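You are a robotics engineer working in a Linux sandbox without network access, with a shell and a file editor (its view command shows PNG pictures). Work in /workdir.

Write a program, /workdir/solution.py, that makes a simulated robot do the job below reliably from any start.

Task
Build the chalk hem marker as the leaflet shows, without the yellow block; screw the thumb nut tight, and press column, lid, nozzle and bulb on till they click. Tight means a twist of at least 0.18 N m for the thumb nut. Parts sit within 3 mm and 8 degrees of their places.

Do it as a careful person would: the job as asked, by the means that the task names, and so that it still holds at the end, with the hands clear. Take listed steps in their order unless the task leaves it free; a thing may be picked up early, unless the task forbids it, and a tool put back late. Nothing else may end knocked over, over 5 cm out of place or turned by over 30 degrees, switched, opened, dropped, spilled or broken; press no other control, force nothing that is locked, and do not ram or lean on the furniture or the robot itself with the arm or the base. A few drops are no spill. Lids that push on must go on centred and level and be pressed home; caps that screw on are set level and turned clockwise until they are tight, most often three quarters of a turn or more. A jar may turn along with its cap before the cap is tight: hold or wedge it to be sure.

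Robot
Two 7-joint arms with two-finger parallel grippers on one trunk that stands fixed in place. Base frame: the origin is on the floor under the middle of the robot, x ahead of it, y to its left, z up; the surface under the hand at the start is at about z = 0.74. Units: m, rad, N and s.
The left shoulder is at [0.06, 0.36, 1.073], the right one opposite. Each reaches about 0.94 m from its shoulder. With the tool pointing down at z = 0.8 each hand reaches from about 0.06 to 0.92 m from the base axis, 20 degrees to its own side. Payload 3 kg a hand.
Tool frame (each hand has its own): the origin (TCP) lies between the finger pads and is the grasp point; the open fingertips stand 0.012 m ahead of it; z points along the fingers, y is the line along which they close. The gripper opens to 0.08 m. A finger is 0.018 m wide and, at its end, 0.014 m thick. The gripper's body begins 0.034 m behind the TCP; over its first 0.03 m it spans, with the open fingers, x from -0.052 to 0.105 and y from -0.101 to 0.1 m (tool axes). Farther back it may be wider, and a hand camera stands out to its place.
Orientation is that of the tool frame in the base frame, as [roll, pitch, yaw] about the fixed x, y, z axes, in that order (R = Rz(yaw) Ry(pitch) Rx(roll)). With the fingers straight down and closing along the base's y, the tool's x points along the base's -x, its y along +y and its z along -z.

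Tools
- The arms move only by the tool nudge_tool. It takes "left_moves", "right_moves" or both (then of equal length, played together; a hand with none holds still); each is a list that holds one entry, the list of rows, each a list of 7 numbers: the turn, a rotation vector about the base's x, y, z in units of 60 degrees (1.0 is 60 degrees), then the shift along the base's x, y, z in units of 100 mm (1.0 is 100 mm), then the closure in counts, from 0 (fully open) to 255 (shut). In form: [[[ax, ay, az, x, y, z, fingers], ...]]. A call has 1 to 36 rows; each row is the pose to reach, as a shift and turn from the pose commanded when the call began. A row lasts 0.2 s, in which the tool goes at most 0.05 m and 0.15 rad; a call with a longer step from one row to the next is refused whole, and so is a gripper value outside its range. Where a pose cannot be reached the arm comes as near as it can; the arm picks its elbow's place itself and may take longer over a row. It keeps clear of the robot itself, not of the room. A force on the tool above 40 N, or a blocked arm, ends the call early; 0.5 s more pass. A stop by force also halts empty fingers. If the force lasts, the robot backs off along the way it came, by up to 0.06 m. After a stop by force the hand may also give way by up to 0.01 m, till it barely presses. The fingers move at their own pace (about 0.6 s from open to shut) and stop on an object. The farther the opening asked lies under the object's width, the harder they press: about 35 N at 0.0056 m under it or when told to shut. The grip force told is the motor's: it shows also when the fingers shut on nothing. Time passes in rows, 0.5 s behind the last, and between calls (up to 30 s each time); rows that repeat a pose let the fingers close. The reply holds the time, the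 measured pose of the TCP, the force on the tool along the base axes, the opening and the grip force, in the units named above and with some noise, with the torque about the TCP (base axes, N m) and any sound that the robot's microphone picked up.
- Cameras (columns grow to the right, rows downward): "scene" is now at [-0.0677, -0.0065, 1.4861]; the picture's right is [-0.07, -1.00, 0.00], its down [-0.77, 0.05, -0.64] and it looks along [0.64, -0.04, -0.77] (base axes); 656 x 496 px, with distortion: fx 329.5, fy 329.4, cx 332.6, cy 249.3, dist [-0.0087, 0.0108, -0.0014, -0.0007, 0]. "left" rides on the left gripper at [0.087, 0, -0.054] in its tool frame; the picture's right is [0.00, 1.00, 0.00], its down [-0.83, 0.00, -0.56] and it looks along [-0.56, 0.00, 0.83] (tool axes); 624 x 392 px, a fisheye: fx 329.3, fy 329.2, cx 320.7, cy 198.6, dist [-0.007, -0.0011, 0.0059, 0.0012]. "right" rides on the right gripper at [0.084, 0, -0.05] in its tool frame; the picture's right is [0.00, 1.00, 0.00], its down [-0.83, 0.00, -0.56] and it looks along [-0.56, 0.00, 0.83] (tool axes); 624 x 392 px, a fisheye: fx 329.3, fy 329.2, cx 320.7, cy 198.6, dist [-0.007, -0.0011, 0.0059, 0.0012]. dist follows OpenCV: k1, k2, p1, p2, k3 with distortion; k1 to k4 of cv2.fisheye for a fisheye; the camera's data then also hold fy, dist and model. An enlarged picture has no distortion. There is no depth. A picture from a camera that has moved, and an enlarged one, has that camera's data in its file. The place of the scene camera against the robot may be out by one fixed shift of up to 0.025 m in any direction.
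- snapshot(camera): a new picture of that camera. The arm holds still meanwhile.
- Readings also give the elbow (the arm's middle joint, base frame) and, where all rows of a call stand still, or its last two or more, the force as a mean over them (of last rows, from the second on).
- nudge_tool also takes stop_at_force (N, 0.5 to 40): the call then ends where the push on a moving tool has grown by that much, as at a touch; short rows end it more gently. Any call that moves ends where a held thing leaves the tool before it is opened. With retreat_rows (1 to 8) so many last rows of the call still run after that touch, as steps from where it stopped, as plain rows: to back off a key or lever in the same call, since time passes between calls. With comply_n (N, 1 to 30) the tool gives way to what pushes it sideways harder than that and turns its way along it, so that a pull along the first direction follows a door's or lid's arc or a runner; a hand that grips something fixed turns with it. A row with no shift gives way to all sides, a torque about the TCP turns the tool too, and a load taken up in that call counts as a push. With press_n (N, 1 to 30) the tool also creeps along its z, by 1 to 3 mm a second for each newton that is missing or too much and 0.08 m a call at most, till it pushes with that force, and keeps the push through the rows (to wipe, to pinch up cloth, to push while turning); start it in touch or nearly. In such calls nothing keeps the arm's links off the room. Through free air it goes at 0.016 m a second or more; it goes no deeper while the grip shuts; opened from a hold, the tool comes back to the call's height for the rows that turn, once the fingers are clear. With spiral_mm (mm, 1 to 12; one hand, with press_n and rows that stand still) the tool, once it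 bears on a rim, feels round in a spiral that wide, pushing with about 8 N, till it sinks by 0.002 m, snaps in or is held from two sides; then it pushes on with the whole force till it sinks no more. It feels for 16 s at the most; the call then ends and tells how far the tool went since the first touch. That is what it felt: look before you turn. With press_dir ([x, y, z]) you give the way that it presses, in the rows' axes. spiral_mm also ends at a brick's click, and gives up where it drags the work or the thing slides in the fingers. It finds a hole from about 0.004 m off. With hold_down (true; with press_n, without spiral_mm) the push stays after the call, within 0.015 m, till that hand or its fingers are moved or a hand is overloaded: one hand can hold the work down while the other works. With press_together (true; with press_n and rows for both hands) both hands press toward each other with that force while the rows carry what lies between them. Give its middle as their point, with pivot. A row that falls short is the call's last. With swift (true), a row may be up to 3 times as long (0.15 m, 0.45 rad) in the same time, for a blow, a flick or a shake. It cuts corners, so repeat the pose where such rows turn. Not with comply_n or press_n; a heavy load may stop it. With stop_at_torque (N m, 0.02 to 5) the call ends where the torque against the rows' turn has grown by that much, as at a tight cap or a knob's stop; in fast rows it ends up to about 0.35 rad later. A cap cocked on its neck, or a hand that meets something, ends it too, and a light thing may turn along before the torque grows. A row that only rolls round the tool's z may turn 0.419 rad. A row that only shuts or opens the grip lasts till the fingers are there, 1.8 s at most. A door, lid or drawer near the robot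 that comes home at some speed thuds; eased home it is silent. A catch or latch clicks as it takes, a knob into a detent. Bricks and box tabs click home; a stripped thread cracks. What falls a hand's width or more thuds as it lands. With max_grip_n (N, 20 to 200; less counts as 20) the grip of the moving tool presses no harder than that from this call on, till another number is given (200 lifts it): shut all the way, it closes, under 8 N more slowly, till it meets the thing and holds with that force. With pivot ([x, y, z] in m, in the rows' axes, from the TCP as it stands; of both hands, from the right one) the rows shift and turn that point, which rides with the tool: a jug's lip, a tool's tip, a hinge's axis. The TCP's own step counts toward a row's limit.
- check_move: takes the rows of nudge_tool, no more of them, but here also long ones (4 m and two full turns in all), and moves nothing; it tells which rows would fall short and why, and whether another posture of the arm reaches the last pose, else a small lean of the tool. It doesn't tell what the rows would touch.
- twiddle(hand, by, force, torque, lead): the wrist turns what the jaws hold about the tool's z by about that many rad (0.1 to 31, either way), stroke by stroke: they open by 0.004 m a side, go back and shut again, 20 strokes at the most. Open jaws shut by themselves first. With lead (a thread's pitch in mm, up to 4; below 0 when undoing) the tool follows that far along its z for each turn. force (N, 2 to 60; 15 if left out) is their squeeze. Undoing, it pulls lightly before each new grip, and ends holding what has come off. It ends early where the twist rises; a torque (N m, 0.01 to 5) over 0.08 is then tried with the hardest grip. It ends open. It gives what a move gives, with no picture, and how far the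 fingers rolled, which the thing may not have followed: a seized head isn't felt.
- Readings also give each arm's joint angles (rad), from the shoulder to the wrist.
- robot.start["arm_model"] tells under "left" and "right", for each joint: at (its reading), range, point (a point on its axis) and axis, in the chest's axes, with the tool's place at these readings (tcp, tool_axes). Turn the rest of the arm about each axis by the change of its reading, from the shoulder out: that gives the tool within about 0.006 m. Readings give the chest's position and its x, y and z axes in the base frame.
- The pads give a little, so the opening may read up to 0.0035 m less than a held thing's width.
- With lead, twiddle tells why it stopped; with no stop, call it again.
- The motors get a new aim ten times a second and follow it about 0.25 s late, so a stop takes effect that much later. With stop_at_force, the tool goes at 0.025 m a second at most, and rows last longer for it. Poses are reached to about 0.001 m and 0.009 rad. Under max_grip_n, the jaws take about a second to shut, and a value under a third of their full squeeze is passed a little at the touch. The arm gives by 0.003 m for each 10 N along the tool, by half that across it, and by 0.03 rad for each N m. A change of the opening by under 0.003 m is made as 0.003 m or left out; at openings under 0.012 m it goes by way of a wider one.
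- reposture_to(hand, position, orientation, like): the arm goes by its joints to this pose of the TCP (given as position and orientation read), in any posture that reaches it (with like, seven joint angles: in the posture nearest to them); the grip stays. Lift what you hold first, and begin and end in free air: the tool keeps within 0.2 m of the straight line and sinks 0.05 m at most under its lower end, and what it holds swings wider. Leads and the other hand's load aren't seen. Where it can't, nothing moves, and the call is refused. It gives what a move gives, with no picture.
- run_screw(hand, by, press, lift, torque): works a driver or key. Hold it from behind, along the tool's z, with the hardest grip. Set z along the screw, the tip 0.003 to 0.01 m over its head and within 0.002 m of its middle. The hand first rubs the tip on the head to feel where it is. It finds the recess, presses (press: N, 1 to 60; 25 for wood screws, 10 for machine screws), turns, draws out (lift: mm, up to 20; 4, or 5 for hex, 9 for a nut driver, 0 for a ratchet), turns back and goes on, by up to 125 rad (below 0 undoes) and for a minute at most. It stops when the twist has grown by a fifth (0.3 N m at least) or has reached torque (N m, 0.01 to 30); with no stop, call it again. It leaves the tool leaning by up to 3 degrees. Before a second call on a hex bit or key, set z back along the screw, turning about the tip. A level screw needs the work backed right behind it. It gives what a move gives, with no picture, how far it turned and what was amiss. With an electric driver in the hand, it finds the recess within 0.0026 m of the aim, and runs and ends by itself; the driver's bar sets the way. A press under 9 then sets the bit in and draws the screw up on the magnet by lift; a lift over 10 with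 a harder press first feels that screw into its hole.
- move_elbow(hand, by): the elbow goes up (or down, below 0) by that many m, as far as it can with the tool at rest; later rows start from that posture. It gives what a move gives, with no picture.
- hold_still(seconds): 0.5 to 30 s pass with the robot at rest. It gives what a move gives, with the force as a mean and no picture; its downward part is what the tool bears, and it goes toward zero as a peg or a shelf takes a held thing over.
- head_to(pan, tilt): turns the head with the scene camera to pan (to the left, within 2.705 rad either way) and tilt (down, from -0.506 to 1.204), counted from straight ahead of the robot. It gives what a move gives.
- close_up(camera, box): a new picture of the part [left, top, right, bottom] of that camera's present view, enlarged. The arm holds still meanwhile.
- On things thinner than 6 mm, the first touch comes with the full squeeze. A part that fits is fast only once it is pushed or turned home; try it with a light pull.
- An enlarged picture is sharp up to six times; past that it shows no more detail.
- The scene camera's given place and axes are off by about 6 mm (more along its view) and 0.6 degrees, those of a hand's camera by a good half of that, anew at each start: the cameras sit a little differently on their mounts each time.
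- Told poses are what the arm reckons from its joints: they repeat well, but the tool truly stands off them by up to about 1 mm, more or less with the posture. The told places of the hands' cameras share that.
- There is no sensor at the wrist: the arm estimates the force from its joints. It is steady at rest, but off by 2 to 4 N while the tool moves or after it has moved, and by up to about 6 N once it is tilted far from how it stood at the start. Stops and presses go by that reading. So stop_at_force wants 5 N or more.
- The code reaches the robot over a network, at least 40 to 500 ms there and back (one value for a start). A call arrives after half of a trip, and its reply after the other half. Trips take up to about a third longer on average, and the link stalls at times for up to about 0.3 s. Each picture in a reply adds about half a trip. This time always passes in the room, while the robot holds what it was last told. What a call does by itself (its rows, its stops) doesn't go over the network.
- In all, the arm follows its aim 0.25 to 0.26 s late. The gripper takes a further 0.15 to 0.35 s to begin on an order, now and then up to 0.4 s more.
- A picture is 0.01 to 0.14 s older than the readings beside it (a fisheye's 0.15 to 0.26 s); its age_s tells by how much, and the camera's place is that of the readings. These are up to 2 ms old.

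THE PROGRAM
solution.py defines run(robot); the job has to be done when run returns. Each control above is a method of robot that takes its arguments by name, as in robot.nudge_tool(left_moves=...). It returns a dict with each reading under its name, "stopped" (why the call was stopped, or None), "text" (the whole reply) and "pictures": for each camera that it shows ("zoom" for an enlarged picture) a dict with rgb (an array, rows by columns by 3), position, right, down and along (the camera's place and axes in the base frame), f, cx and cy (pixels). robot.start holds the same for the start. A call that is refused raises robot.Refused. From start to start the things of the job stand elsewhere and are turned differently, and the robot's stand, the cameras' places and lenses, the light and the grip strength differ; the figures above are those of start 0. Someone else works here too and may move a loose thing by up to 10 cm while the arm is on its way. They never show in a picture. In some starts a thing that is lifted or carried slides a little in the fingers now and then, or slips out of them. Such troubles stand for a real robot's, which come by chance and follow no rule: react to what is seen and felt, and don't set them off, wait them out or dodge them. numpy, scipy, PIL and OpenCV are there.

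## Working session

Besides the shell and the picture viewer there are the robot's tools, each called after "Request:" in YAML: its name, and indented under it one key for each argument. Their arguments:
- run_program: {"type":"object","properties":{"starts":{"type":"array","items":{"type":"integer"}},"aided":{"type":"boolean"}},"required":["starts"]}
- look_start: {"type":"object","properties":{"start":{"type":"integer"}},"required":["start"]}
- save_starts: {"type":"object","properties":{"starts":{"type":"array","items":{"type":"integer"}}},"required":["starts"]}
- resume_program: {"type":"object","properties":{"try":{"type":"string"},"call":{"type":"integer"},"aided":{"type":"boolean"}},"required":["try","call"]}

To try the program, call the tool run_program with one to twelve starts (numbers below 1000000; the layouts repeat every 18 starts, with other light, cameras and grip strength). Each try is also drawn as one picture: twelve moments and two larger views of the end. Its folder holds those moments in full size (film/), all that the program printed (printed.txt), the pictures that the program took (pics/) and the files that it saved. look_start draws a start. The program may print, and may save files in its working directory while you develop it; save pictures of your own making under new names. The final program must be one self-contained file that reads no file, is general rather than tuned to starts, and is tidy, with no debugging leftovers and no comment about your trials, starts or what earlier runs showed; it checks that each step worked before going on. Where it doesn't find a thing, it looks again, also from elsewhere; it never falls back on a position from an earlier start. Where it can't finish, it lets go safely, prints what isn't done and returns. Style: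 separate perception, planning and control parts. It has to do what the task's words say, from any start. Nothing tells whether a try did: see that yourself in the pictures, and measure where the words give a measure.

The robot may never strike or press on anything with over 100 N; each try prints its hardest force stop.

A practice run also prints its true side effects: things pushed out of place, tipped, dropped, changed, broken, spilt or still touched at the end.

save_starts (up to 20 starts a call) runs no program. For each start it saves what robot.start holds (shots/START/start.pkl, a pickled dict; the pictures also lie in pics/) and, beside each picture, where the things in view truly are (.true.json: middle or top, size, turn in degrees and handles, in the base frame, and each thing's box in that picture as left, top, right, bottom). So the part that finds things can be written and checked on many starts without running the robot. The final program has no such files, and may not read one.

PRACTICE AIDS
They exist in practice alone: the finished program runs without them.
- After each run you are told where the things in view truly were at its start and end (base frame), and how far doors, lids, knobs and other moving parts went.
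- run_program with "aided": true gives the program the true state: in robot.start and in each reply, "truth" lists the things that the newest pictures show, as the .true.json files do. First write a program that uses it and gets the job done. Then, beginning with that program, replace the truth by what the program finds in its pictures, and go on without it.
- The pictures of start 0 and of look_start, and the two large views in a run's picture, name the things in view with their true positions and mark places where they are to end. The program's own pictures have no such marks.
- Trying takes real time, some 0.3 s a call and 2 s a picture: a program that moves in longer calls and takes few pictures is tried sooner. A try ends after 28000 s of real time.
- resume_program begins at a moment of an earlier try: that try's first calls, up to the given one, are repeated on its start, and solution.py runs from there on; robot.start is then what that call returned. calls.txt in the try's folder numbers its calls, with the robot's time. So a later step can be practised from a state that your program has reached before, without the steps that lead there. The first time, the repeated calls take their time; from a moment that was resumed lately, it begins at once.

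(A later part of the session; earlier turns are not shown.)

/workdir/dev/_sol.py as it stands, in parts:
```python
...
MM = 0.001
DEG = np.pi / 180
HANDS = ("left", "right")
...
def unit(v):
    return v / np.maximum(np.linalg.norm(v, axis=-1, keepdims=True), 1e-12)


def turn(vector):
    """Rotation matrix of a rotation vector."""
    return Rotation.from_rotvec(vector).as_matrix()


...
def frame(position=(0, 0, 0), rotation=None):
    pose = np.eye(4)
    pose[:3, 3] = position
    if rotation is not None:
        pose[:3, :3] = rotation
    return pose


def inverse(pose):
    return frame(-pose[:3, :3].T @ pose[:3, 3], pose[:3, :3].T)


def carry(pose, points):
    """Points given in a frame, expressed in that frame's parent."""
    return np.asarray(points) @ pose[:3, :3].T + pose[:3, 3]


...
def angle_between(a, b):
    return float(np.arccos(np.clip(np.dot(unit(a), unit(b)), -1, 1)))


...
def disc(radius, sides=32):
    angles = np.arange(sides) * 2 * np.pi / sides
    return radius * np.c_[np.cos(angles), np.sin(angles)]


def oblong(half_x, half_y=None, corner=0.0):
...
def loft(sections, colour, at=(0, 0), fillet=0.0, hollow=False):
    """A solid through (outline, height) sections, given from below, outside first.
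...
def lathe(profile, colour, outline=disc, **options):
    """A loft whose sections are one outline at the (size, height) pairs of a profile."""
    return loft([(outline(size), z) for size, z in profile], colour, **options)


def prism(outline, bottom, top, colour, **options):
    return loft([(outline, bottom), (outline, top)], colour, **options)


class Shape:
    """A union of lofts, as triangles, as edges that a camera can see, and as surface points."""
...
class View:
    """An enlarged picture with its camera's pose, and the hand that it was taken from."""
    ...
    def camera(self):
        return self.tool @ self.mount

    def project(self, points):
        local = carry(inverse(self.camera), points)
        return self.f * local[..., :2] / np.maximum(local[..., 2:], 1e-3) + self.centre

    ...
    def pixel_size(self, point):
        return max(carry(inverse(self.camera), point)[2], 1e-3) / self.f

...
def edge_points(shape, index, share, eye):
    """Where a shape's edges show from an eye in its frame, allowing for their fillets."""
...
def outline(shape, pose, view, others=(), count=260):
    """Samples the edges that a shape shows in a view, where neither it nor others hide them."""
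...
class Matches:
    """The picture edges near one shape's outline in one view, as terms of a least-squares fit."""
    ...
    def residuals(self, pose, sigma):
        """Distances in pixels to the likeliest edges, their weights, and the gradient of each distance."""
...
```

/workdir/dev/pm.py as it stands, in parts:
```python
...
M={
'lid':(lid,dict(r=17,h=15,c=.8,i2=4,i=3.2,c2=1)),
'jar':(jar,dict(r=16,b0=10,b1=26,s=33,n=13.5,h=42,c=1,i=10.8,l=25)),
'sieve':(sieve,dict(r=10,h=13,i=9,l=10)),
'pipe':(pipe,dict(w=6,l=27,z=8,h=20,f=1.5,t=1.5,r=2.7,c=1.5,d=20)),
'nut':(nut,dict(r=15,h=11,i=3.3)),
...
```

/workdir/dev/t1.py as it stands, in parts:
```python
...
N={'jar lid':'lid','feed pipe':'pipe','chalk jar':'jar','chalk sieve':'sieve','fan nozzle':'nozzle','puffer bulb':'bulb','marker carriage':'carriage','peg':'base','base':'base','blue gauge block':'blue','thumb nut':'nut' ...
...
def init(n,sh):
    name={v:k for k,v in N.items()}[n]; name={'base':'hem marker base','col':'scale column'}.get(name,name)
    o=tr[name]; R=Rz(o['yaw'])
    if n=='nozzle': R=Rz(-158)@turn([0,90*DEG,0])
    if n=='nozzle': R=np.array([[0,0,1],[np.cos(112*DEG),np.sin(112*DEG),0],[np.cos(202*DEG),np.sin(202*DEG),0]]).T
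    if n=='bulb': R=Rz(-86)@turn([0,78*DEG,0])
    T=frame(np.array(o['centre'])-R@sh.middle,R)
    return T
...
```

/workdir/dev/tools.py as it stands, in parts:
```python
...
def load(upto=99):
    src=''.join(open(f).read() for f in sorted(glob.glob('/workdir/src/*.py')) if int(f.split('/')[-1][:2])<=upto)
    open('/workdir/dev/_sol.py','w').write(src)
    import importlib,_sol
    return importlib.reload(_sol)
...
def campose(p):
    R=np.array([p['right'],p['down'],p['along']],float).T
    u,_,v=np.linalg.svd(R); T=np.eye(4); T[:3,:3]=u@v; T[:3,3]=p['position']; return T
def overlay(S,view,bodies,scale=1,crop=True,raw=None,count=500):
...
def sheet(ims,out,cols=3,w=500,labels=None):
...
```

View /workdir/dev/a.png

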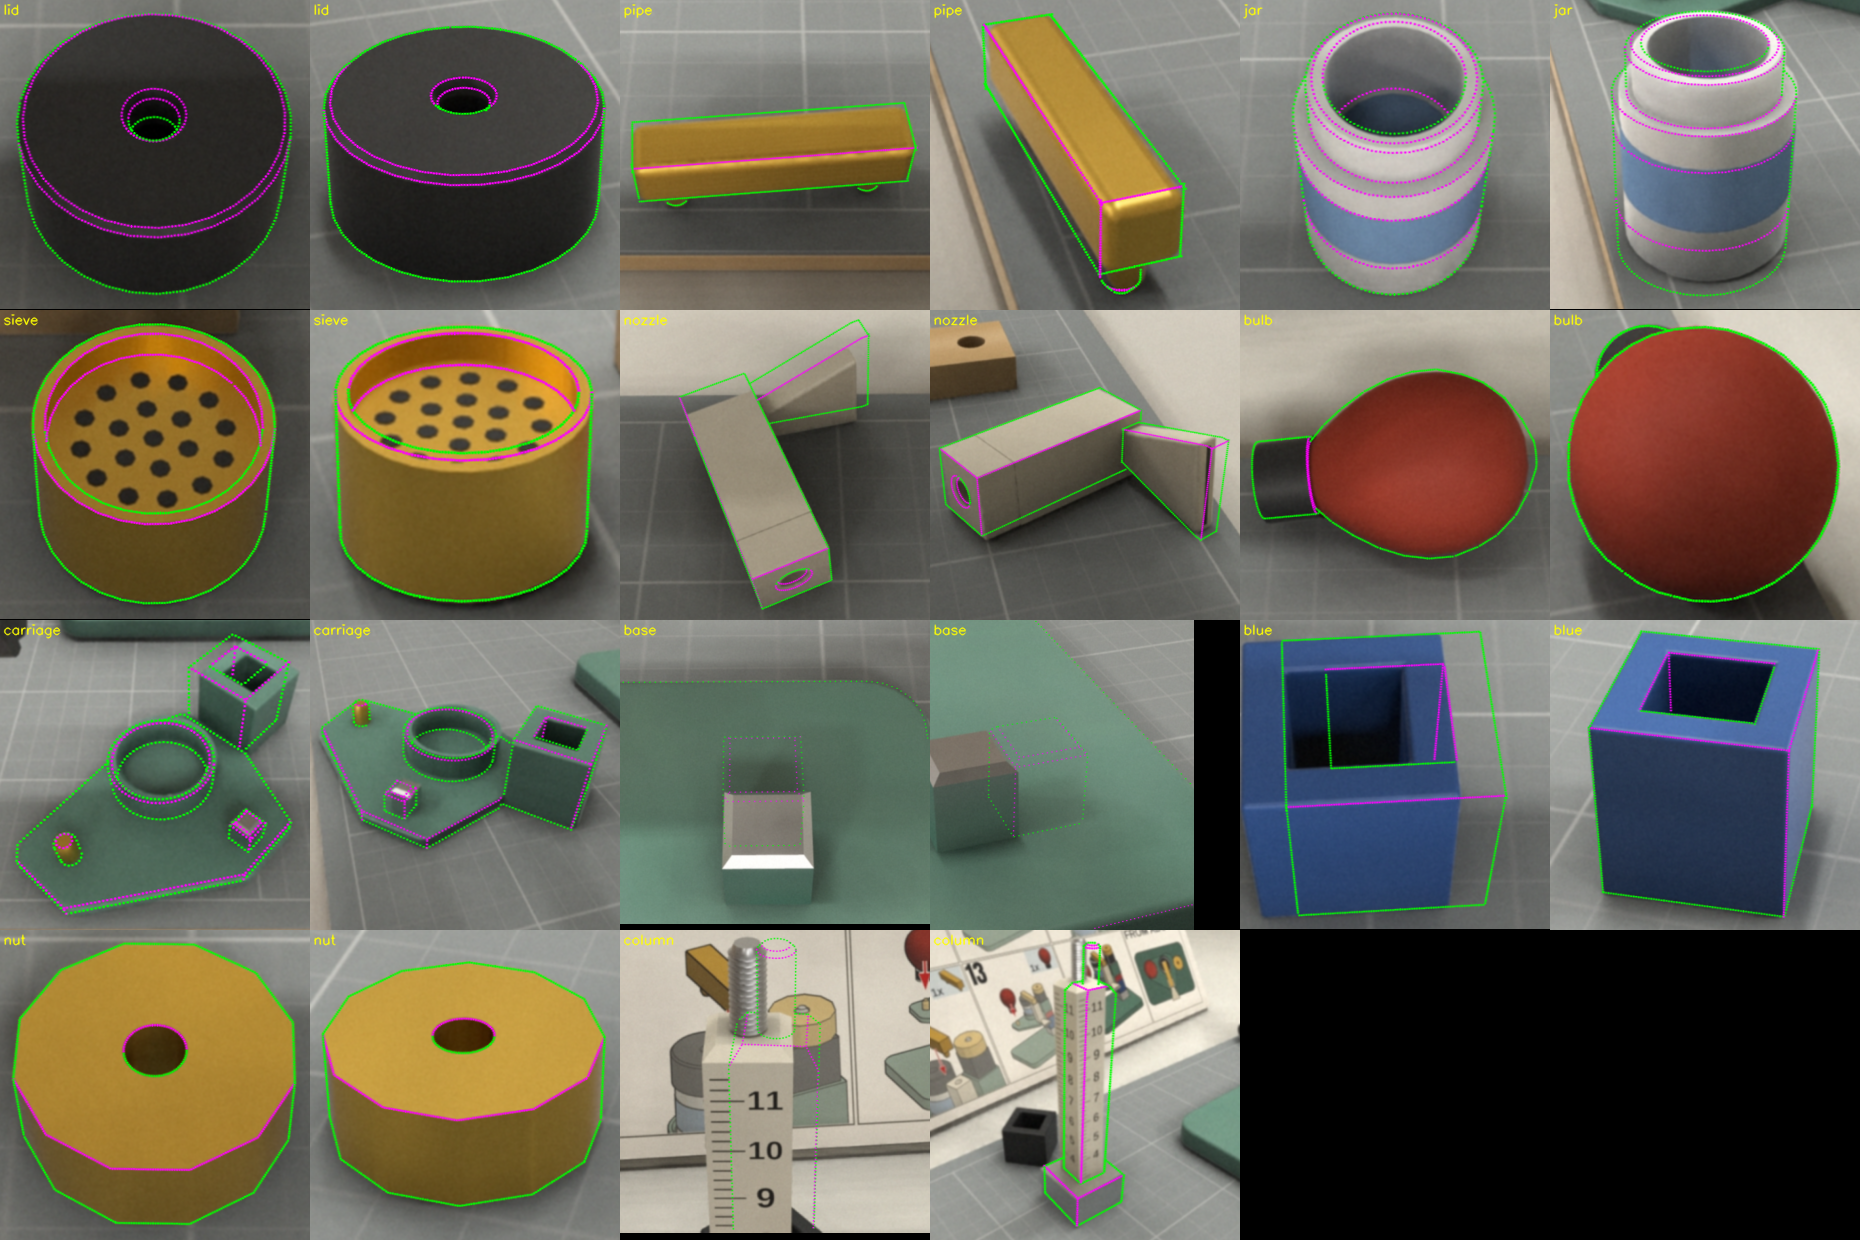

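```bash
cd /workdir/dev; cat > bundle.py <<'EOF'
from pm import *
from scipy.optimize import least_squares
def dT(x): return frame(x[:3]*1e-3,turn(x[3:]*DEG))
def bundle(objs,views,mounts,reaches,free_mount=True,vsig=(.3,.06),dsig=1.5,fixed=()):
    """objs: name->dict(model,p,T,free); views: list of dict(v,hand,cam,objs,d)"""
    for reach in reaches:
        obs=[]
        for vi,w in enumerate(views):
            v=w['v']; v.tool=w['cam']; v.mount=dT(mounts[w['hand']])@dT(w['d'])
            for n in w['objs']:
                o=objs[n]; sh=o['sh']=M[o['model']][0](o['p'])
                size=v.pixel_size(carry(o['T'],sh.middle)); r=max(reach*1e-3/size,3)
                m=Matches(sh,o['T'],v,[],r)
                if m.count<8: continue
                e,wt,_,_=m.residuals(o['T'],max(r*.6,1.2))
                obs.append((vi,n,m.line,e,wt,max(r*.3,.6)))
        idx={};N=0
        def alloc(k,n):
            nonlocal N; idx[k]=slice(N,N+n); N+=n
        for h in mounts: alloc(('m',h),6)
        for vi in range(len(views)): alloc(('v',vi),6)
        for n,o in objs.items(): alloc(('T',n),6); alloc(('p',n),len(o['p']))
        alt={}
        for n,o in objs.items():
            alt[n]=[]
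            for k in o['p']:
                q=dict(o['p']); q[k]+=0.002; s2=M[o['model']][0](q)
                alt[n].append(s2 if len(s2.edge_ends)==len(o['sh'].edge_ends) and (n,k) not in fixed else None)
        rows=[];es=[];ws=[];sg=[]
        for vi,n,l,e,wt,s in obs:
            w=views[vi];v=w['v'];o=objs[n];J=np.zeros((len(e),N))
            def pix(sh,T,mount):
                v.mount=mount; eye=carry(inverse(T),v.camera[:3,3])
                return np.sum(v.project(carry(T,edge_points(sh,l.index,l.share,eye)[0]))*l.normals,1)
            m0=dT(mounts[w['hand']])@dT(w['d']); p0=pix(o['sh'],o['T'],m0)
            for k in range(6):
                d=np.zeros(6);d[k]=1e-3
                J[:,idx['v',vi].start+k]=J[:,idx['m',w['hand']].start+k]=(pix(o['sh'],o['T'],m0@dT(d))-p0)/1e-3
                J[:,idx['T',n].start+k]=(pix(o['sh'],o['T']@dT(d),m0)-p0)/1e-3
            for k,s2 in enumerate(alt[n]):
                if s2 is not None: J[:,idx['p',n].start+k]=(pix(s2,o['T'],m0)-p0)/.002
            J[np.abs(J)>200]=0
            v.mount=m0; rows.append(J);es.append(e);ws.append(wt);sg.append(np.full(len(e),s))
        J=np.vstack(rows);e=np.concatenate(es);wt=np.concatenate(ws);sg=np.concatenate(sg)
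        P=np.zeros(N);x0=np.zeros(N)
        for h in mounts: P[idx['m',h]]=1/np.array([10]*3+[1]*3)**2 if free_mount else 1e9; x0[idx['m',h]]=mounts[h] if free_mount else 0
        for vi,w in enumerate(views): P[idx['v',vi]]=1/np.array([vsig[0]]*3+[vsig[1]]*3)**2; x0[idx['v',vi]]=w['d']
        for n,o in objs.items(): P[idx['T',n]]=1/np.array([3]*3+[3]*3)**2; P[idx['p',n]]=1/dsig**2
        x=np.zeros(N)
        for it in range(6):
            r=e-J@x; W=wt/(1+(r/(sg*(3 if it<2 else 1.5)))**2)/(3*sg)**2
            H=(J.T*W)@J+np.diag(P); x=np.linalg.solve(H,(J.T*W)@e-P*x0)
        sd=np.sqrt(np.diag(np.linalg.inv(H)))
        for h in mounts: mounts[h]=mounts[h]+x[idx['m',h]]
        for vi,w in enumerate(views): w['d']=w['d']+x[idx['v',vi]]; w['v'].mount=dT(mounts[w['hand']])@dT(w['d'])
        for n,o in objs.items():
            o['T']=o['T']@dT(x[idx['T',n]]); o['sd']=dict(zip(o['p'],sd[idx['p',n]]))
            for k,d in zip(list(o['p']),x[idx['p',n]]): o['p'][k]+=d
            o['sh']=M[o['model']][0](o['p'])
    for h in mounts: print(h,np.round(mounts[h],2),np.round(sd[idx['m',h]],2))
    for n,o in objs.items(): print(n,np.round(o['T'][:3,3]*1e3,1),'tilt %.2f'%(angle_between(o['T'][:3,2],Z)/DEG),' '.join('%s=%.2f%s'%(k,v,'?' if o['sd'][k]>.25 else '') for k,v in o['p'].items()))
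EOF
cat > t2.py <<'EOF'
from bundle import *
from t1 import log,N,init
M['jar'][1].update(b0=12,b1=26,s=33,r=15.5,n=13,i=10.2)
M['base'][1].update(y=15)
M['nozzle'][1].update(f1=11,l=33,w=8,h=48)
names=['lid','pipe','jar','sieve','blue','nut']
objs={n:dict(model=n,p=dict(M[n][1])) for n in names}
for n,o in objs.items(): o['T']=init(n,M[n][0](o['p']))
views=[dict(v=View(l['pic'],campose(l['pic']),np.eye(4),(140,142,140)),hand=l['hand'],cam=campose(l['pic']),objs=[N[l['name']]],d=np.zeros(6)) for l in log if N.get(l['name']) in names]
mounts=dict(left=np.array([-3.,0,3,0,0,0]),right=np.array([2.,0,-8,0,0,0]))
bundle(objs,views,mounts,[5,4,3,2],dsig=.05)
bundle(objs,views,mounts,[2,1.5,1,1,.7,.5,.4,.3,.3])
pickle.dump((objs,mounts),open('b1.pkl','wb'))
sheet([overlay(S,w['v'],[(objs[n]['sh'],objs[n]['T']) for n in w['objs']],count=200) for w in views],'a.png',6,310)
EOF
python3 t2.py
```

```text
left [-4.    0.21  2.43  0.19  0.14  0.13] [1.76 1.31 1.15 0.48 0.64 0.77]
right [  1.06   0.71 -11.89   0.25   0.23   0.08] [1.71 1.16 0.89 0.41 0.57 0.73]
lid [ 421.8 -385.9  747.9] tilt 0.34 r=17.07 h=15.01 c=0.78 i2=4.00 i=3.20 c2=1.00
pipe [ 402.9 -281.8  747.1] tilt 1.37 w=5.91 l=26.97 z=8.02 h=19.98 f=1.54 t=1.50 r=2.70 c=1.50 d=20.00
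jar [ 408.6 -127.8  748.7] tilt 0.43 r=15.54 b0=12.00 b1=26.00 s=33.00 n=13.02 h=42.00 c=0.98 i=10.22 l=25.00
sieve [ 587.9 -305.3  747.9] tilt 3.16 r=9.90 h=12.98 i=9.00 l=10.00
blue [426.1 265.9 749. ] tilt 0.32 o=12.99 h=28.00 i=7.50
nut [523.3 217.2 749. ] tilt 0.69 r=15.01 h=11.00 i=3.30
left [-3.49 -0.23  1.05 -0.1  -0.04  0.15] [1.   0.67 2.91 0.17 0.35 0.48]
right [  1.03  -0.05 -13.02  -0.14   0.22   0.15] [1.02 0.54 2.28 0.15 0.33 0.44]
lid [ 421.9 -385.9  748.3] tilt 0.13 r=17.32 h=15.15 c=1.02 i2=4.17 i=3.37 c2=1.12
pipe [ 402.8 -281.9  747.7] tilt 0.55 w=6.01 l=27.11? z=7.83? h=20.97? f=3.33? t=1.34? r=1.94? c=0.63? d=20.33?
jar [ 409.2 -127.8  749.6] tilt 0.08 r=16.15 b0=11.44? b1=25.74? s=32.76? n=13.58 h=40.82? c=0.79 i=10.79 l=23.61?
sieve [ 587.8 -304.8  749. ] tilt 0.08 r=9.87 h=12.15 i=8.80 l=9.57
blue [426.1 266.  749.6] tilt 0.24 o=13.05 h=28.07? i=7.47
nut [523.3 217.1 749.6] tilt 0.20 r=15.17? h=11.07 i=3.33
```

View /workdir/dev/a.png

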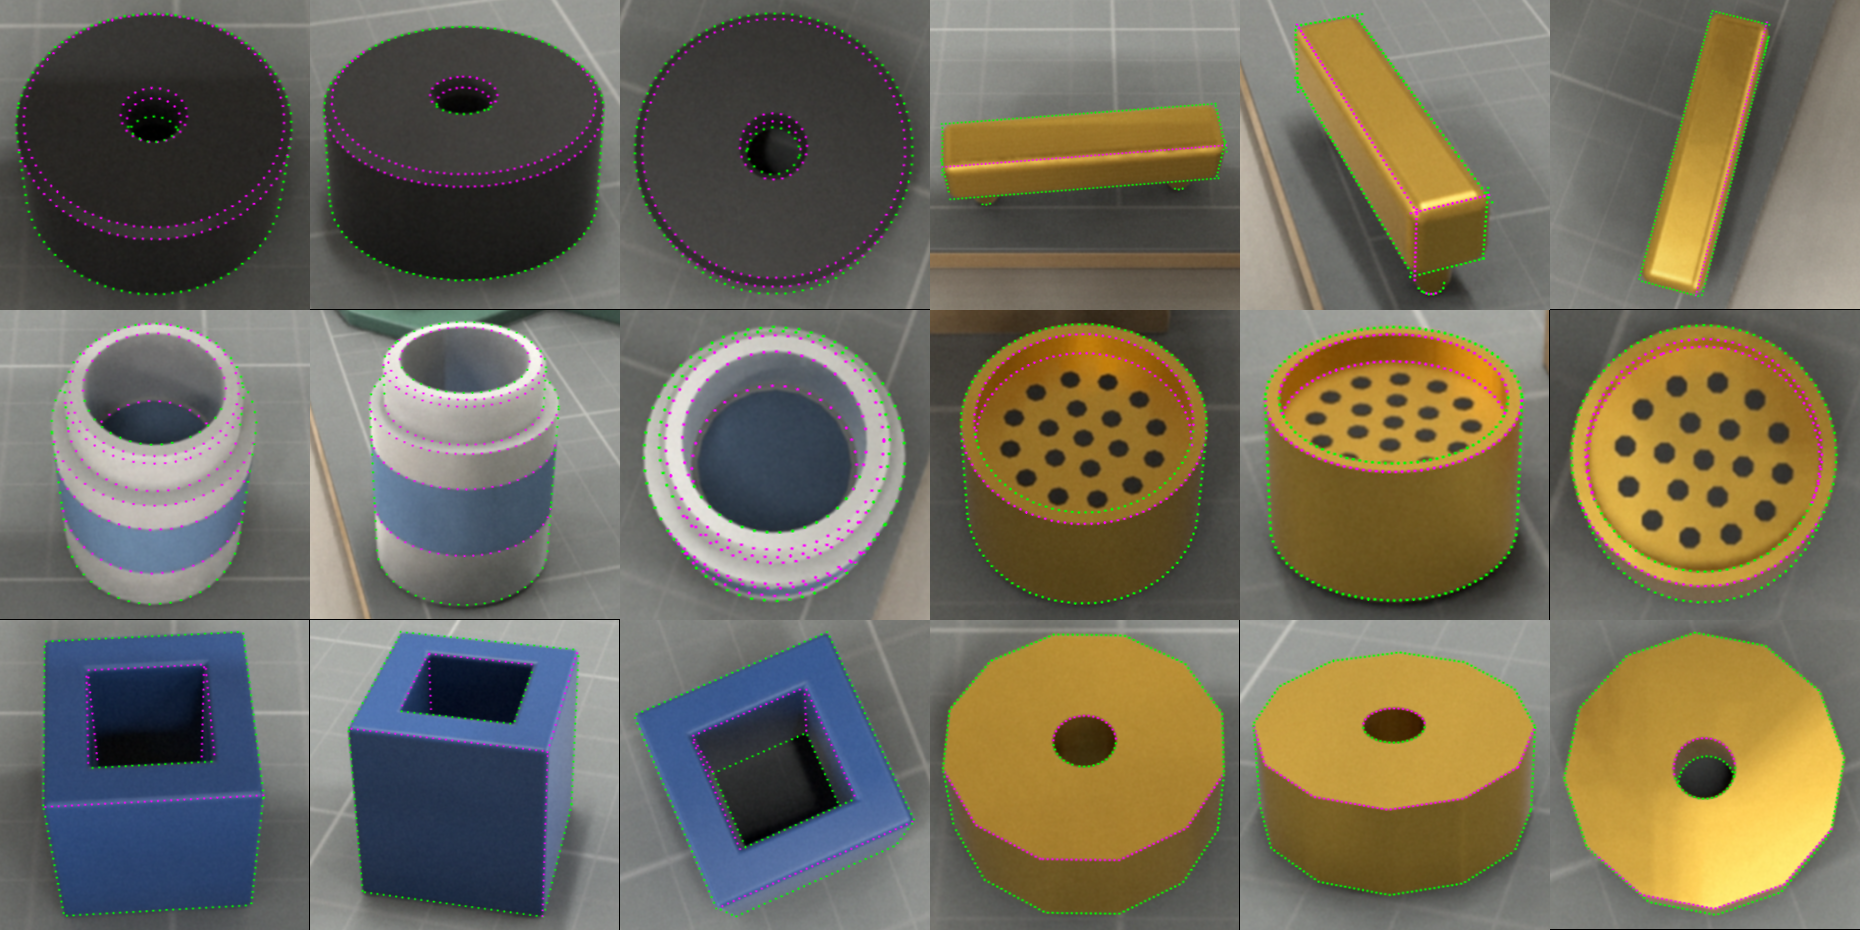

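```bash
cd /workdir/dev; cat >> pm.py <<'EOF'
def pad(s):
    def f(p):
        sec=lambda w,t:np.array([[w,0],[w,t],[-w,t],[-w,0]])*[s,s]
        return Shape(loft([(sec(p['w0'],p['t0']),p['z0']),(sec(p['w1'],p['t1']),p['z1'])],'black'),spacing=.02)
    return f
EOF
cat > t3.py <<'EOF'
from bundle import *
from t1 import log,N,init
M['base'][1].update(y=15)
M['nozzle'][1].update(f1=11,l=33,w=8,h=48)
M['bulb'][1].update(h=54.5)
for i in range(8): M['carriage'][1]['x%d'%i]*=1.03;M['carriage'][1]['y%d'%i]*=1.03
M['carriage'][1].update(o=14,cx=-44,bx=-88,ny=-39)
names=['nozzle','bulb','carriage','base','column']
objs={n:dict(model=n,p=dict(M[n][1])) for n in names}
for n,o in objs.items(): o['T']=init(n,M[n][0](o['p']))
views=[dict(v=View(l['pic'],campose(l['pic']),np.eye(4),(140,142,140)),hand=l['hand'],cam=campose(l['pic']),objs=[N[l['name']]],d=np.zeros(6)) for l in log if N.get(l['name']) in names]
mounts=dict(left=np.array([-3.49,-0.23,1.5,-0.1,-0.04,0.15]),right=np.array([1.03,-0.05,-11.5,-0.14,0.22,0.15]))
bundle(objs,views,mounts,[4,3,2],dsig=.05,free_mount=False)
bundle(objs,views,mounts,[3,3,2,2,1.5,1,1,.7,.5,.4,.3,.3],free_mount=False)
pickle.dump((objs,mounts),open('b2.pkl','wb'))
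sheet([overlay(S,w['v'],[(objs[n]['sh'],objs[n]['T']) for n in w['objs']],count=200) for w in views],'a.png',5,380)
EOF
python3 t3.py | tail -7
```

```text
left [-3.49 -0.23  1.5  -0.1  -0.04  0.15] [0. 0. 0. 0. 0. 0.]
right [  1.03  -0.05 -11.5   -0.14   0.22   0.15] [0. 0. 0. 0. 0. 0.]
nozzle [ 689.7 -358.6  757.8] tilt 90.15 w=9.00 h=48.76 f0=4.71 f1=11.53? l=32.96? e=0.96? z0=-0.02 z1=6.10 i2=3.65? i=1.94? fil=0.63?
bulb [693.9 -98.  758.8] tilt 78.35 n=8.76 nh=11.99 h=55.91 r1=9.51 r2=12.45 r3=15.63 r4=17.82 r5=18.83 r6=18.91 r7=18.09 r8=16.45 r9=13.48 r10=9.15?
carriage [476.1 -36.5 751.1] tilt 1.47 o=13.41 h=30.03? i=6.86? t=4.29? co=18.91 ch=13.90? ci2=17.13 ci=17.15? cx=-42.98? w=3.76? pc=1.03? ph=13.26? ny=-38.63? br=3.74? bh=13.85? bx=-88.83? x0=-13.26? y0=17.36? x1=-27.59? y1=22.66? x2=-97.04? y2=16.80? x3=-103.20? y3=12.12? x4=-102.71? y4=-14.80? x5=-52.99? y5=-48.91? x6=-26.40? y6=-48.43? x7=-12.35? y7=-15.57?
base [588.5 -28.8 746.9] tilt 0.40 a=78.75? b=54.60? c=12.42? h=14.68? f=1.70? w=5.92 pc=0.39 ph=27.52? x=48.13? y=13.25?
column [638.2 123.3 749.7] tilt 0.23 fo=13.90? fh=17.72? ff=-0.69? w=7.04 s=108.26? w2=5.00 t=110.26? r=2.95 h=125.32? c=0.96
```

View /workdir/dev/a.png

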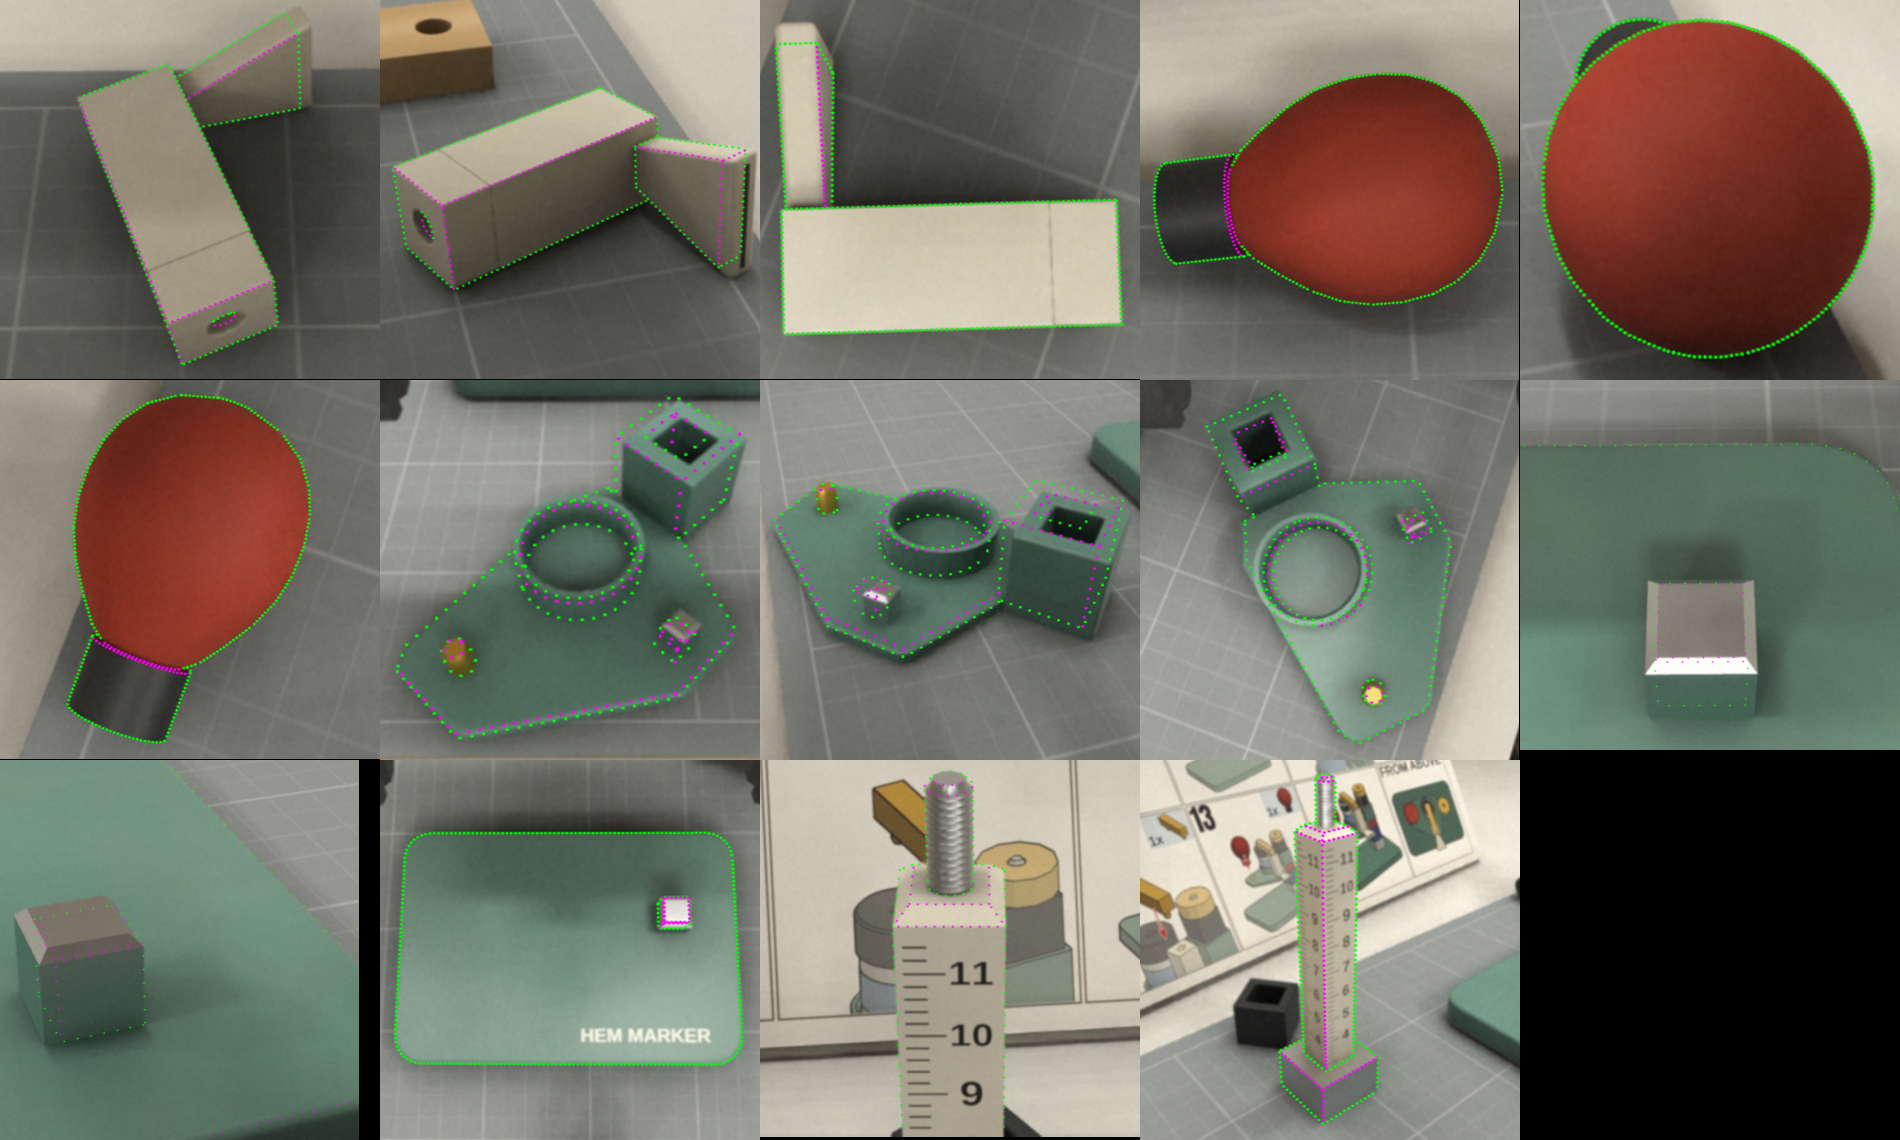

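```bash
cd /workdir
cat > src/25_parts.py <<'EOF'
def resampled(polygon, pieces):
    """The polygon with each side cut into so many pieces, to loft it to a round outline."""
    ends = np.roll(polygon, -1, 0)
    return np.array([a + (b - a) * k / pieces for a, b in zip(polygon, ends) for k in range(pieces)])


def square_tube(half, height, colour, bore=7.45, fillet=0.6):
    return lathe([(half, 0), (half, height), (bore, height), (bore, 0)], colour, oblong,
                 fillet=fillet, hollow=True)


def square_peg(half, chamfer, bottom, top, at):
    return lathe([(half, bottom), (half, top - chamfer), (half - chamfer, top)], "any", oblong, at=at)


# Each shape has its origin in the middle of its underside and stands as it does in the marker.
BASE_PEG, CUP, NOZZLE_PEG, BULB_PEG = (48, 13), (-44, 0), (-44, -40), (-90, 0)
PLATE = [(-14, 16), (-29, 23), (-98, 17), (-104, 12), (-104, -14), (-55, -50), (-29, -50), (-14, -16)]
FAN = [(4.7, -9), (-4.7, -9), (-12, -33), (-12, -36), (12, -36), (12, -33)]
BULB = [(8.8, 0), (8.8, 12), (7.8, 12.01), (9.5, 14), (12.45, 18), (15.6, 23), (17.8, 28), (18.85, 33),
        (18.9, 38), (18.1, 43), (16.45, 47), (13.5, 51), (9.15, 54), (3, 55.9)]
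SHAPES = {
    "base": Shape(prism(oblong(80, 55, 12), 0, 14, "green", fillet=2),
                  square_peg(7, 1.5, 14, 28, BASE_PEG), spacing=4 * MM),
    "column": Shape(prism(oblong(14), 0, 18, "any"),
                    lathe([(7, 18), (7, 108), (5, 110)], "cream", oblong),
                    lathe([(2.95, 110), (2.95, 124), (2, 125)], "any")),
    "blue block": Shape(square_tube(13, 28, "blue")),
    "red block": Shape(square_tube(13, 14, "red")),
    "yellow block": Shape(square_tube(13, 20, "brass")),
    "carriage": Shape(square_tube(14, 30, "green", fillet=0.8),
                      prism(PLATE, 0, 5, "green", fillet=1),
                      lathe([(19.3, 5), (19.3, 15), (17.3, 15), (16.6, 14), (16.6, 5)], "green", at=CUP, hollow=True),
                      square_peg(4, 1, 5, 15, NOZZLE_PEG),
                      lathe([(3.7, 5), (3.7, 13.5), (2.7, 15)], "brass", at=BULB_PEG)),
    "sleeve": Shape(square_tube(12, 22, "black")),
    "nut": Shape(loft([(resampled(disc(15, 12), 3), 0), (resampled(disc(15, 12), 3), 11),
                       (disc(3.3, 36), 11), (disc(3.3, 36), 0)], "brass", hollow=True)),
    "jar": Shape(lathe([(16, 0), (16, 12), (16, 26), (16, 33), (13.5, 33), (13.5, 40.2), (12.7, 41),
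                        (10.7, 41), (10.7, 24)], ["white", "blue"] + ["white"] * 6)),
    "sieve": Shape(lathe([(9.8, 0), (9.8, 12), (8.75, 12), (8.75, 9.5)], "brass")),
    "lid": Shape(lathe([(17.2, 0), (17.2, 14), (16.2, 15), (4.15, 15), (3.35, 14), (3.35, 8), (14, 8), (14, 0)],
                       "black", hollow=True)),
    "nozzle": Shape(loft([(resampled(oblong(9), 6), 0), (resampled(oblong(9), 6), 49),
                          (np.roll(disc(4.1, 24), -3, 0), 49), (np.roll(disc(3.3, 24), -3, 0), 48),
                          (np.roll(disc(3.3, 24), -3, 0), 40)], "cream"),
                    prism(FAN, 0, 6, "cream", fillet=1)),
    "pipe": Shape(prism(oblong(6, 27), 8, 20, "brass", fillet=2),
                  *[lathe([(1.5, 0), (2.7, 1.5), (2.7, 8)], "brass", at=(0, y)) for y in (-20, 20)]),
    "bulb": Shape(lathe(BULB, ["black"] * 2 + ["red"] * 11)),
}

FINGER = Shape(prism([(8.8, 0), (8.8, 14), (-8.8, 14), (-8.8, 0)], -6.5, 12, "black"),
               loft([([(10.5, 14), (10.5, 26), (-10.5, 26), (-10.5, 14)], -34),
                     ([(10.3, 16), (10.3, 26), (-10.3, 26), (-10.3, 16)], -22),
                     ([(9, 8), (9, 16), (-9, 16), (-9, 8)], -6.5)], "any"))
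PALM = Shape(prism(oblong(21, 102), -100, -33, "any"), spacing=20 * MM)


def finger_poses(gap):
    return [frame(side * gap / 2 * Y, np.diag([side, side, 1.0])) for side in (1, -1)]


def hand_bodies(tool, gap):
    """The parts of a hand that its own camera sees."""
    return [(FINGER, tool @ pose) for pose in finger_poses(gap)] + [(PALM, tool)]


EOF
cat > src/50_arm.py <<'EOF'
# =============================================================================
# Planning: reach and clearance
# =============================================================================

class ArmModel:
    """Forward and inverse kinematics of one arm, for many poses at once."""

    REST = np.array([0.15, 0.1, 0.0, 2.0, 0.0, 1.1, 0.0])
    LOW = np.array([-1.9, -1.5, -1.4, 0.62, -1.9, 0.12])       # the postures that plans keep to
    HIGH = np.array([1.9, 1.55, 1.4, 2.95, 1.9, 2.9])

    def __init__(self, told, chest):
        self.zero = np.array(told["at"])
        self.roll_range = np.array(told["range"][6])
        self.points = np.array(told["point"]) + chest
        self.axes = unit(np.array(told["axis"]))
        self.tool = frame(np.array(told["tcp"]) + chest, np.array(told["tool_axes"]).T)
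        self.roll_sign = np.sign(self.axes[6] @ self.tool[:3, 2])
        self.shoulder = self.points[0]

    def forward(self, joints):
        """Tool poses, and the points and axes of the joints, for rows of joint angles."""
        count = len(joints)
        rotation, shift = np.tile(np.eye(3), (count, 1, 1)), np.zeros((count, 3))
        points, axes = np.zeros((2, count, 7, 3))
        for k, (point, axis) in enumerate(zip(self.points, self.axes)):
            points[:, k], axes[:, k] = rotation @ point + shift, rotation @ axis
            angle = (joints[:, k] - self.zero[k])[:, None, None]
            cross = np.cross(np.eye(3), axis)
            rotation = rotation @ (np.eye(3) + np.sin(angle) * cross + (1 - np.cos(angle)) * cross @ cross)
            shift = points[:, k] - rotation @ point
        poses = np.tile(np.eye(4), (count, 1, 1))
        poses[:, :3, :3], poses[:, :3, 3] = rotation, shift
        return poses @ self.tool, points, axes

    def solve(self, poses, seed=None, rounds=30):
        """Joint angles for tool poses, and how comfortably each is reached (below 0: not at all)."""
        poses = np.asarray(poses).reshape(-1, 4, 4)
        joints = np.tile(self.REST if seed is None else seed, (len(poses), 1))
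        for k in range(rounds):
            reached, points, axes = self.forward(joints)
            error = np.c_[poses[:, :3, 3] - reached[:, :3, 3], 0.3 * np.cross(reached[:, :3, 2], poses[:, :3, 2])]
            jacobian = np.concatenate([np.cross(axes, reached[:, None, :3, 3] - points), 0.3 * axes], 2)[:, :6]
            jacobian[..., 3:] -= reached[:, None, :3, 2] * np.sum(jacobian[..., 3:] * reached[:, None, :3, 2], 2,
                                                                  keepdims=True)
            ease = (self.REST - joints)[:, :6] * [0.1, 0, 0.25, 0, 0.1, 0.05] * (k < rounds - 6)
            rest = error - np.einsum("njk,nj->nk", jacobian, ease)
            gram = jacobian.transpose(0, 2, 1) @ jacobian + 3e-4 * np.eye(6)
            step = ease + (jacobian @ np.linalg.solve(gram, rest[..., None]))[..., 0]
            step *= np.minimum(1, 0.4 / np.maximum(np.abs(step).max(1, keepdims=True), 1e-9))
            joints[:, :6] = np.clip(joints[:, :6] + step, self.LOW - 0.1, self.HIGH + 0.1)
        reached = self.forward(joints)[0]
        local = reached[:, :3, :3].transpose(0, 2, 1) @ poses[:, :3, :3]
        roll = joints[:, 6] + self.roll_sign * np.arctan2(local[:, 1, 0], local[:, 0, 0])
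        middle = self.roll_range.mean()
        joints[:, 6] = (roll - middle + np.pi) % (2 * np.pi) + middle - np.pi
        margins = np.c_[joints[:, :6] - self.LOW, self.HIGH - joints[:, :6],
                        np.ptp(self.roll_range) / 2 - 0.25 - np.abs(joints[:, 6] - middle)]
        missed = (np.linalg.norm(reached[:, :3, 3] - poses[:, :3, 3], axis=1) > 1 * MM) | (local[:, 2, 2] < 0.9999)
        return joints, np.where(missed, -1.0, margins.min(1))

    def limb_balls(self, joints):
        """Centres of the balls (LIMB_RADIUS) that hold the forearm and the wrist."""
        points = self.forward(joints.reshape(-1, 7))[1]
        shares = np.array([0, 0.2, 0.4, 0.6])[:, None]
        forearm = points[:, None, 5] + shares * (points[:, None, 3] - points[:, None, 5])
        return forearm.reshape(*joints.shape[:-1], 4, 3)


LIMB_RADIUS = 0.085


def hand_boxes(gap):
    """The hand as boxes in the tool frame (lowest and highest corners); the first two are the fingertips."""
    half = gap / 2 / MM
    finger = np.array([[(-9, half, -7), (9, half + 15, 12)],
                       [(-10, half + 7, -16), (10, half + 22, -7)],
                       [(-10.5, half + 12, -34), (10.5, half + 26.5, -16)]])
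    mirrored = finger.copy()
    mirrored[:, :, 1] = -finger[:, ::-1, 1]
    body = [[(-20, -102, -60), (20, 102, -34)],
            [(-23, -102, -112), (23, 102, -60)],
            [(-54, -20, -78), (-20, 20, -39)],
            [(20, -8, -96), (84, 8, -62)],
            [(70, -16, -85), (108, 16, -44)],
            [(-46, -90, -150), (46, 90, -100)],
            [(-60, -60, -290), (60, 60, -150)]]
    return np.concatenate([np.stack([finger, mirrored], 1).reshape(-1, 2, 3), body]) * MM


def box_distances(boxes, points):
    """For each box, its distance to the nearest of the points (0 if one is inside)."""
    if not len(points):
        return np.full(len(boxes), 1.0)
    outside = np.maximum(np.maximum(boxes[:, None, 0] - points, points - boxes[:, None, 1]), 0)
    return np.sqrt(np.einsum("bpk,bpk->bp", outside, outside).min(1))


def box_corners(boxes):
    picks = np.array(list(itertools.product((0, 1), repeat=3)))
    return boxes[:, picks, np.arange(3)]


EOF
cd dev; cat > t4.py <<'EOF'
from tools import *
S=load(50)
from _sol import *
s,log=pickle.load(open('../runs/004_start0/log.pkl','rb'))
A={h:ArmModel(s['arm_model'][h],np.array(s['chest position'])) for h in HANDS}
for l in log[::2]:
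    a=A[l['hand']]; T=frame(l['p'],l['R']); q=np.array(l['q'])
    F=a.forward(q[None])[0][0]
    j,m=a.solve(T)
    print(l['hand'][0],np.round((F-T)[:3,3]*1e3,1),q,np.round(j[0],2),np.round(m,2))
t=time.time(); a.solve(np.tile(T,(500,1,1))); print(time.time()-t)
s,log=pickle.load(open('../runs/005_start0/log.pkl','rb'))
def tool(l,h): return frame(l['last'][h+'_position'],Rotation.from_euler('xyz',l['last'][h+'_orientation']).as_matrix())
from bundle import dT
ims=[]
for l in log[:3]:
    v=View(l['pic'],campose(l['pic']),dT(np.array([-3.49,-0.23,1.5,-0.1,-0.04,0.15])))
    im=l['pic']['rgb'].copy(); im=cv2.resize(im,None,fx=2,fy=2)
    for c in box_corners(hand_boxes(l['last']['right_finger_gap'])):
        p=(v.project(carry(tool(l,'right'),c))*2+.5).astype(int)
        for i in range(8):
            for b in (1,2,4):
                if not i&b: cv2.line(im,tuple(p[i]),tuple(p[i|b]),(255,0,0),1)
    ims.append(im[560:1248,280:970])
sheet(ims,'a.png',3,600)
EOF
python3 t4.py
```

```text
r [-0.3 -0.3 -0.3] [ 0.037  0.042 -0.105  2.833  0.016  0.271 -0.082] [-0.    0.04 -0.06  2.83  0.01  0.27 -0.08] [0.12]
r [-0.4 -0.2 -0.1] [ 0.106  0.176 -0.339  2.599  0.646  0.74   0.421] [-0.16  0.17 -0.08  2.6   0.59  0.71  0.46] [0.35]
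r [-0.9  0.4 -0.3] [ 1.367 -0.305 -1.429  2.971  0.267  0.154 -1.635] [ 0.16 -0.05 -0.02  2.88  1.09  0.36 -2.21] [0.07]
r [-0.8 -0.3 -0.4] [ 0.616  0.103 -0.026  2.669  0.     0.37   0.593] [ 0.45  0.1   0.13  2.67 -0.04  0.37  0.62] [0.25]
r [ 0.2 -0.3 -0.1] [ 0.653  0.14  -0.197  2.616  0.977  0.565  0.789] [0.33 0.14 0.12 2.62 0.92 0.53 0.82] [0.33]
r [ 0.6 -0.5  0.5] [ 0.237  0.342 -0.234  2.321  0.857  0.553 -2.042] [-0.04  0.33  0.04  2.34  0.73  0.49 -1.96] [0.37]
r [-0.2  0.4 -0.7] [ 0.342  0.576 -0.38   1.967  0.337  0.663 -0.246] [ 0.01  0.53 -0.04  1.98  0.04  0.63 -0.05] [0.51]
r [0.  0.3 0.1] [ 0.195  0.735 -0.429  1.691  0.74   1.138  0.606] [-0.17  0.68  0.01  1.72  0.44  1.02  0.77] [0.87]
r [-0.1  0.2  0.4] [ 0.164  0.569  0.117  1.93   0.497  0.52  -1.47 ] [ 0.14  0.57  0.15  1.93  0.47  0.51 -1.45] [0.39]
r [ 0.2 -1.4 -0.7] [ 0.876  0.311 -0.126  2.36   0.093  0.476  0.675] [ 0.57  0.31  0.16  2.36 -0.1   0.48  0.81] [0.36]
r [-0.5 -0.5 -0.2] [ 0.817  0.314 -0.171  2.379  1.019  0.552  0.967] [0.4  0.31 0.24 2.4  0.86 0.46 1.06] [0.34]
r [-0.3 -0.7 -0.8] [ 0.239  0.473  0.208  2.166  0.82   0.298 -1.578] [ 0.18  0.48  0.27  2.17  0.77  0.28 -1.54] [0.16]
l [-0.4 -0.1 -0.4] [ 0.155  0.058  0.096  2.787 -0.019  0.298  0.269] [ 0.22  0.06  0.03  2.79 -0.    0.3   0.26] [0.16]
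l [-0.6 -0.1 -0.2] [ 0.258  0.148 -0.178  2.632  0.798  0.656  0.586] [0.06 0.14 0.01 2.64 0.76 0.64 0.61] [0.31]
l [-0.2 -0.8  0.1] [ 0.374  0.23  -0.126  2.517  1.005  0.394 -1.993] [ 0.14  0.23  0.1   2.53  0.93  0.35 -1.94] [0.23]
l [-0.1  0.6  0.1] [ 0.195  0.49  -0.215  2.112  0.185  0.557 -0.154] [ 0.02  0.48 -0.04  2.11  0.03  0.55 -0.05] [0.43]
l [0.3 0.5 0.1] [ 0.084  0.632 -0.281  1.857  0.661  1.014  0.604] [-0.17  0.61  0.    1.87  0.48  0.94  0.71] [0.82]
l [-0.4 -0.5 -0.2] [-0.127  0.251  0.503  2.443  0.36   0.08  -0.712] [ 0.2   0.23  0.21  2.41  0.68  0.12 -0.96] [-0.]
0.051386356353759766
```

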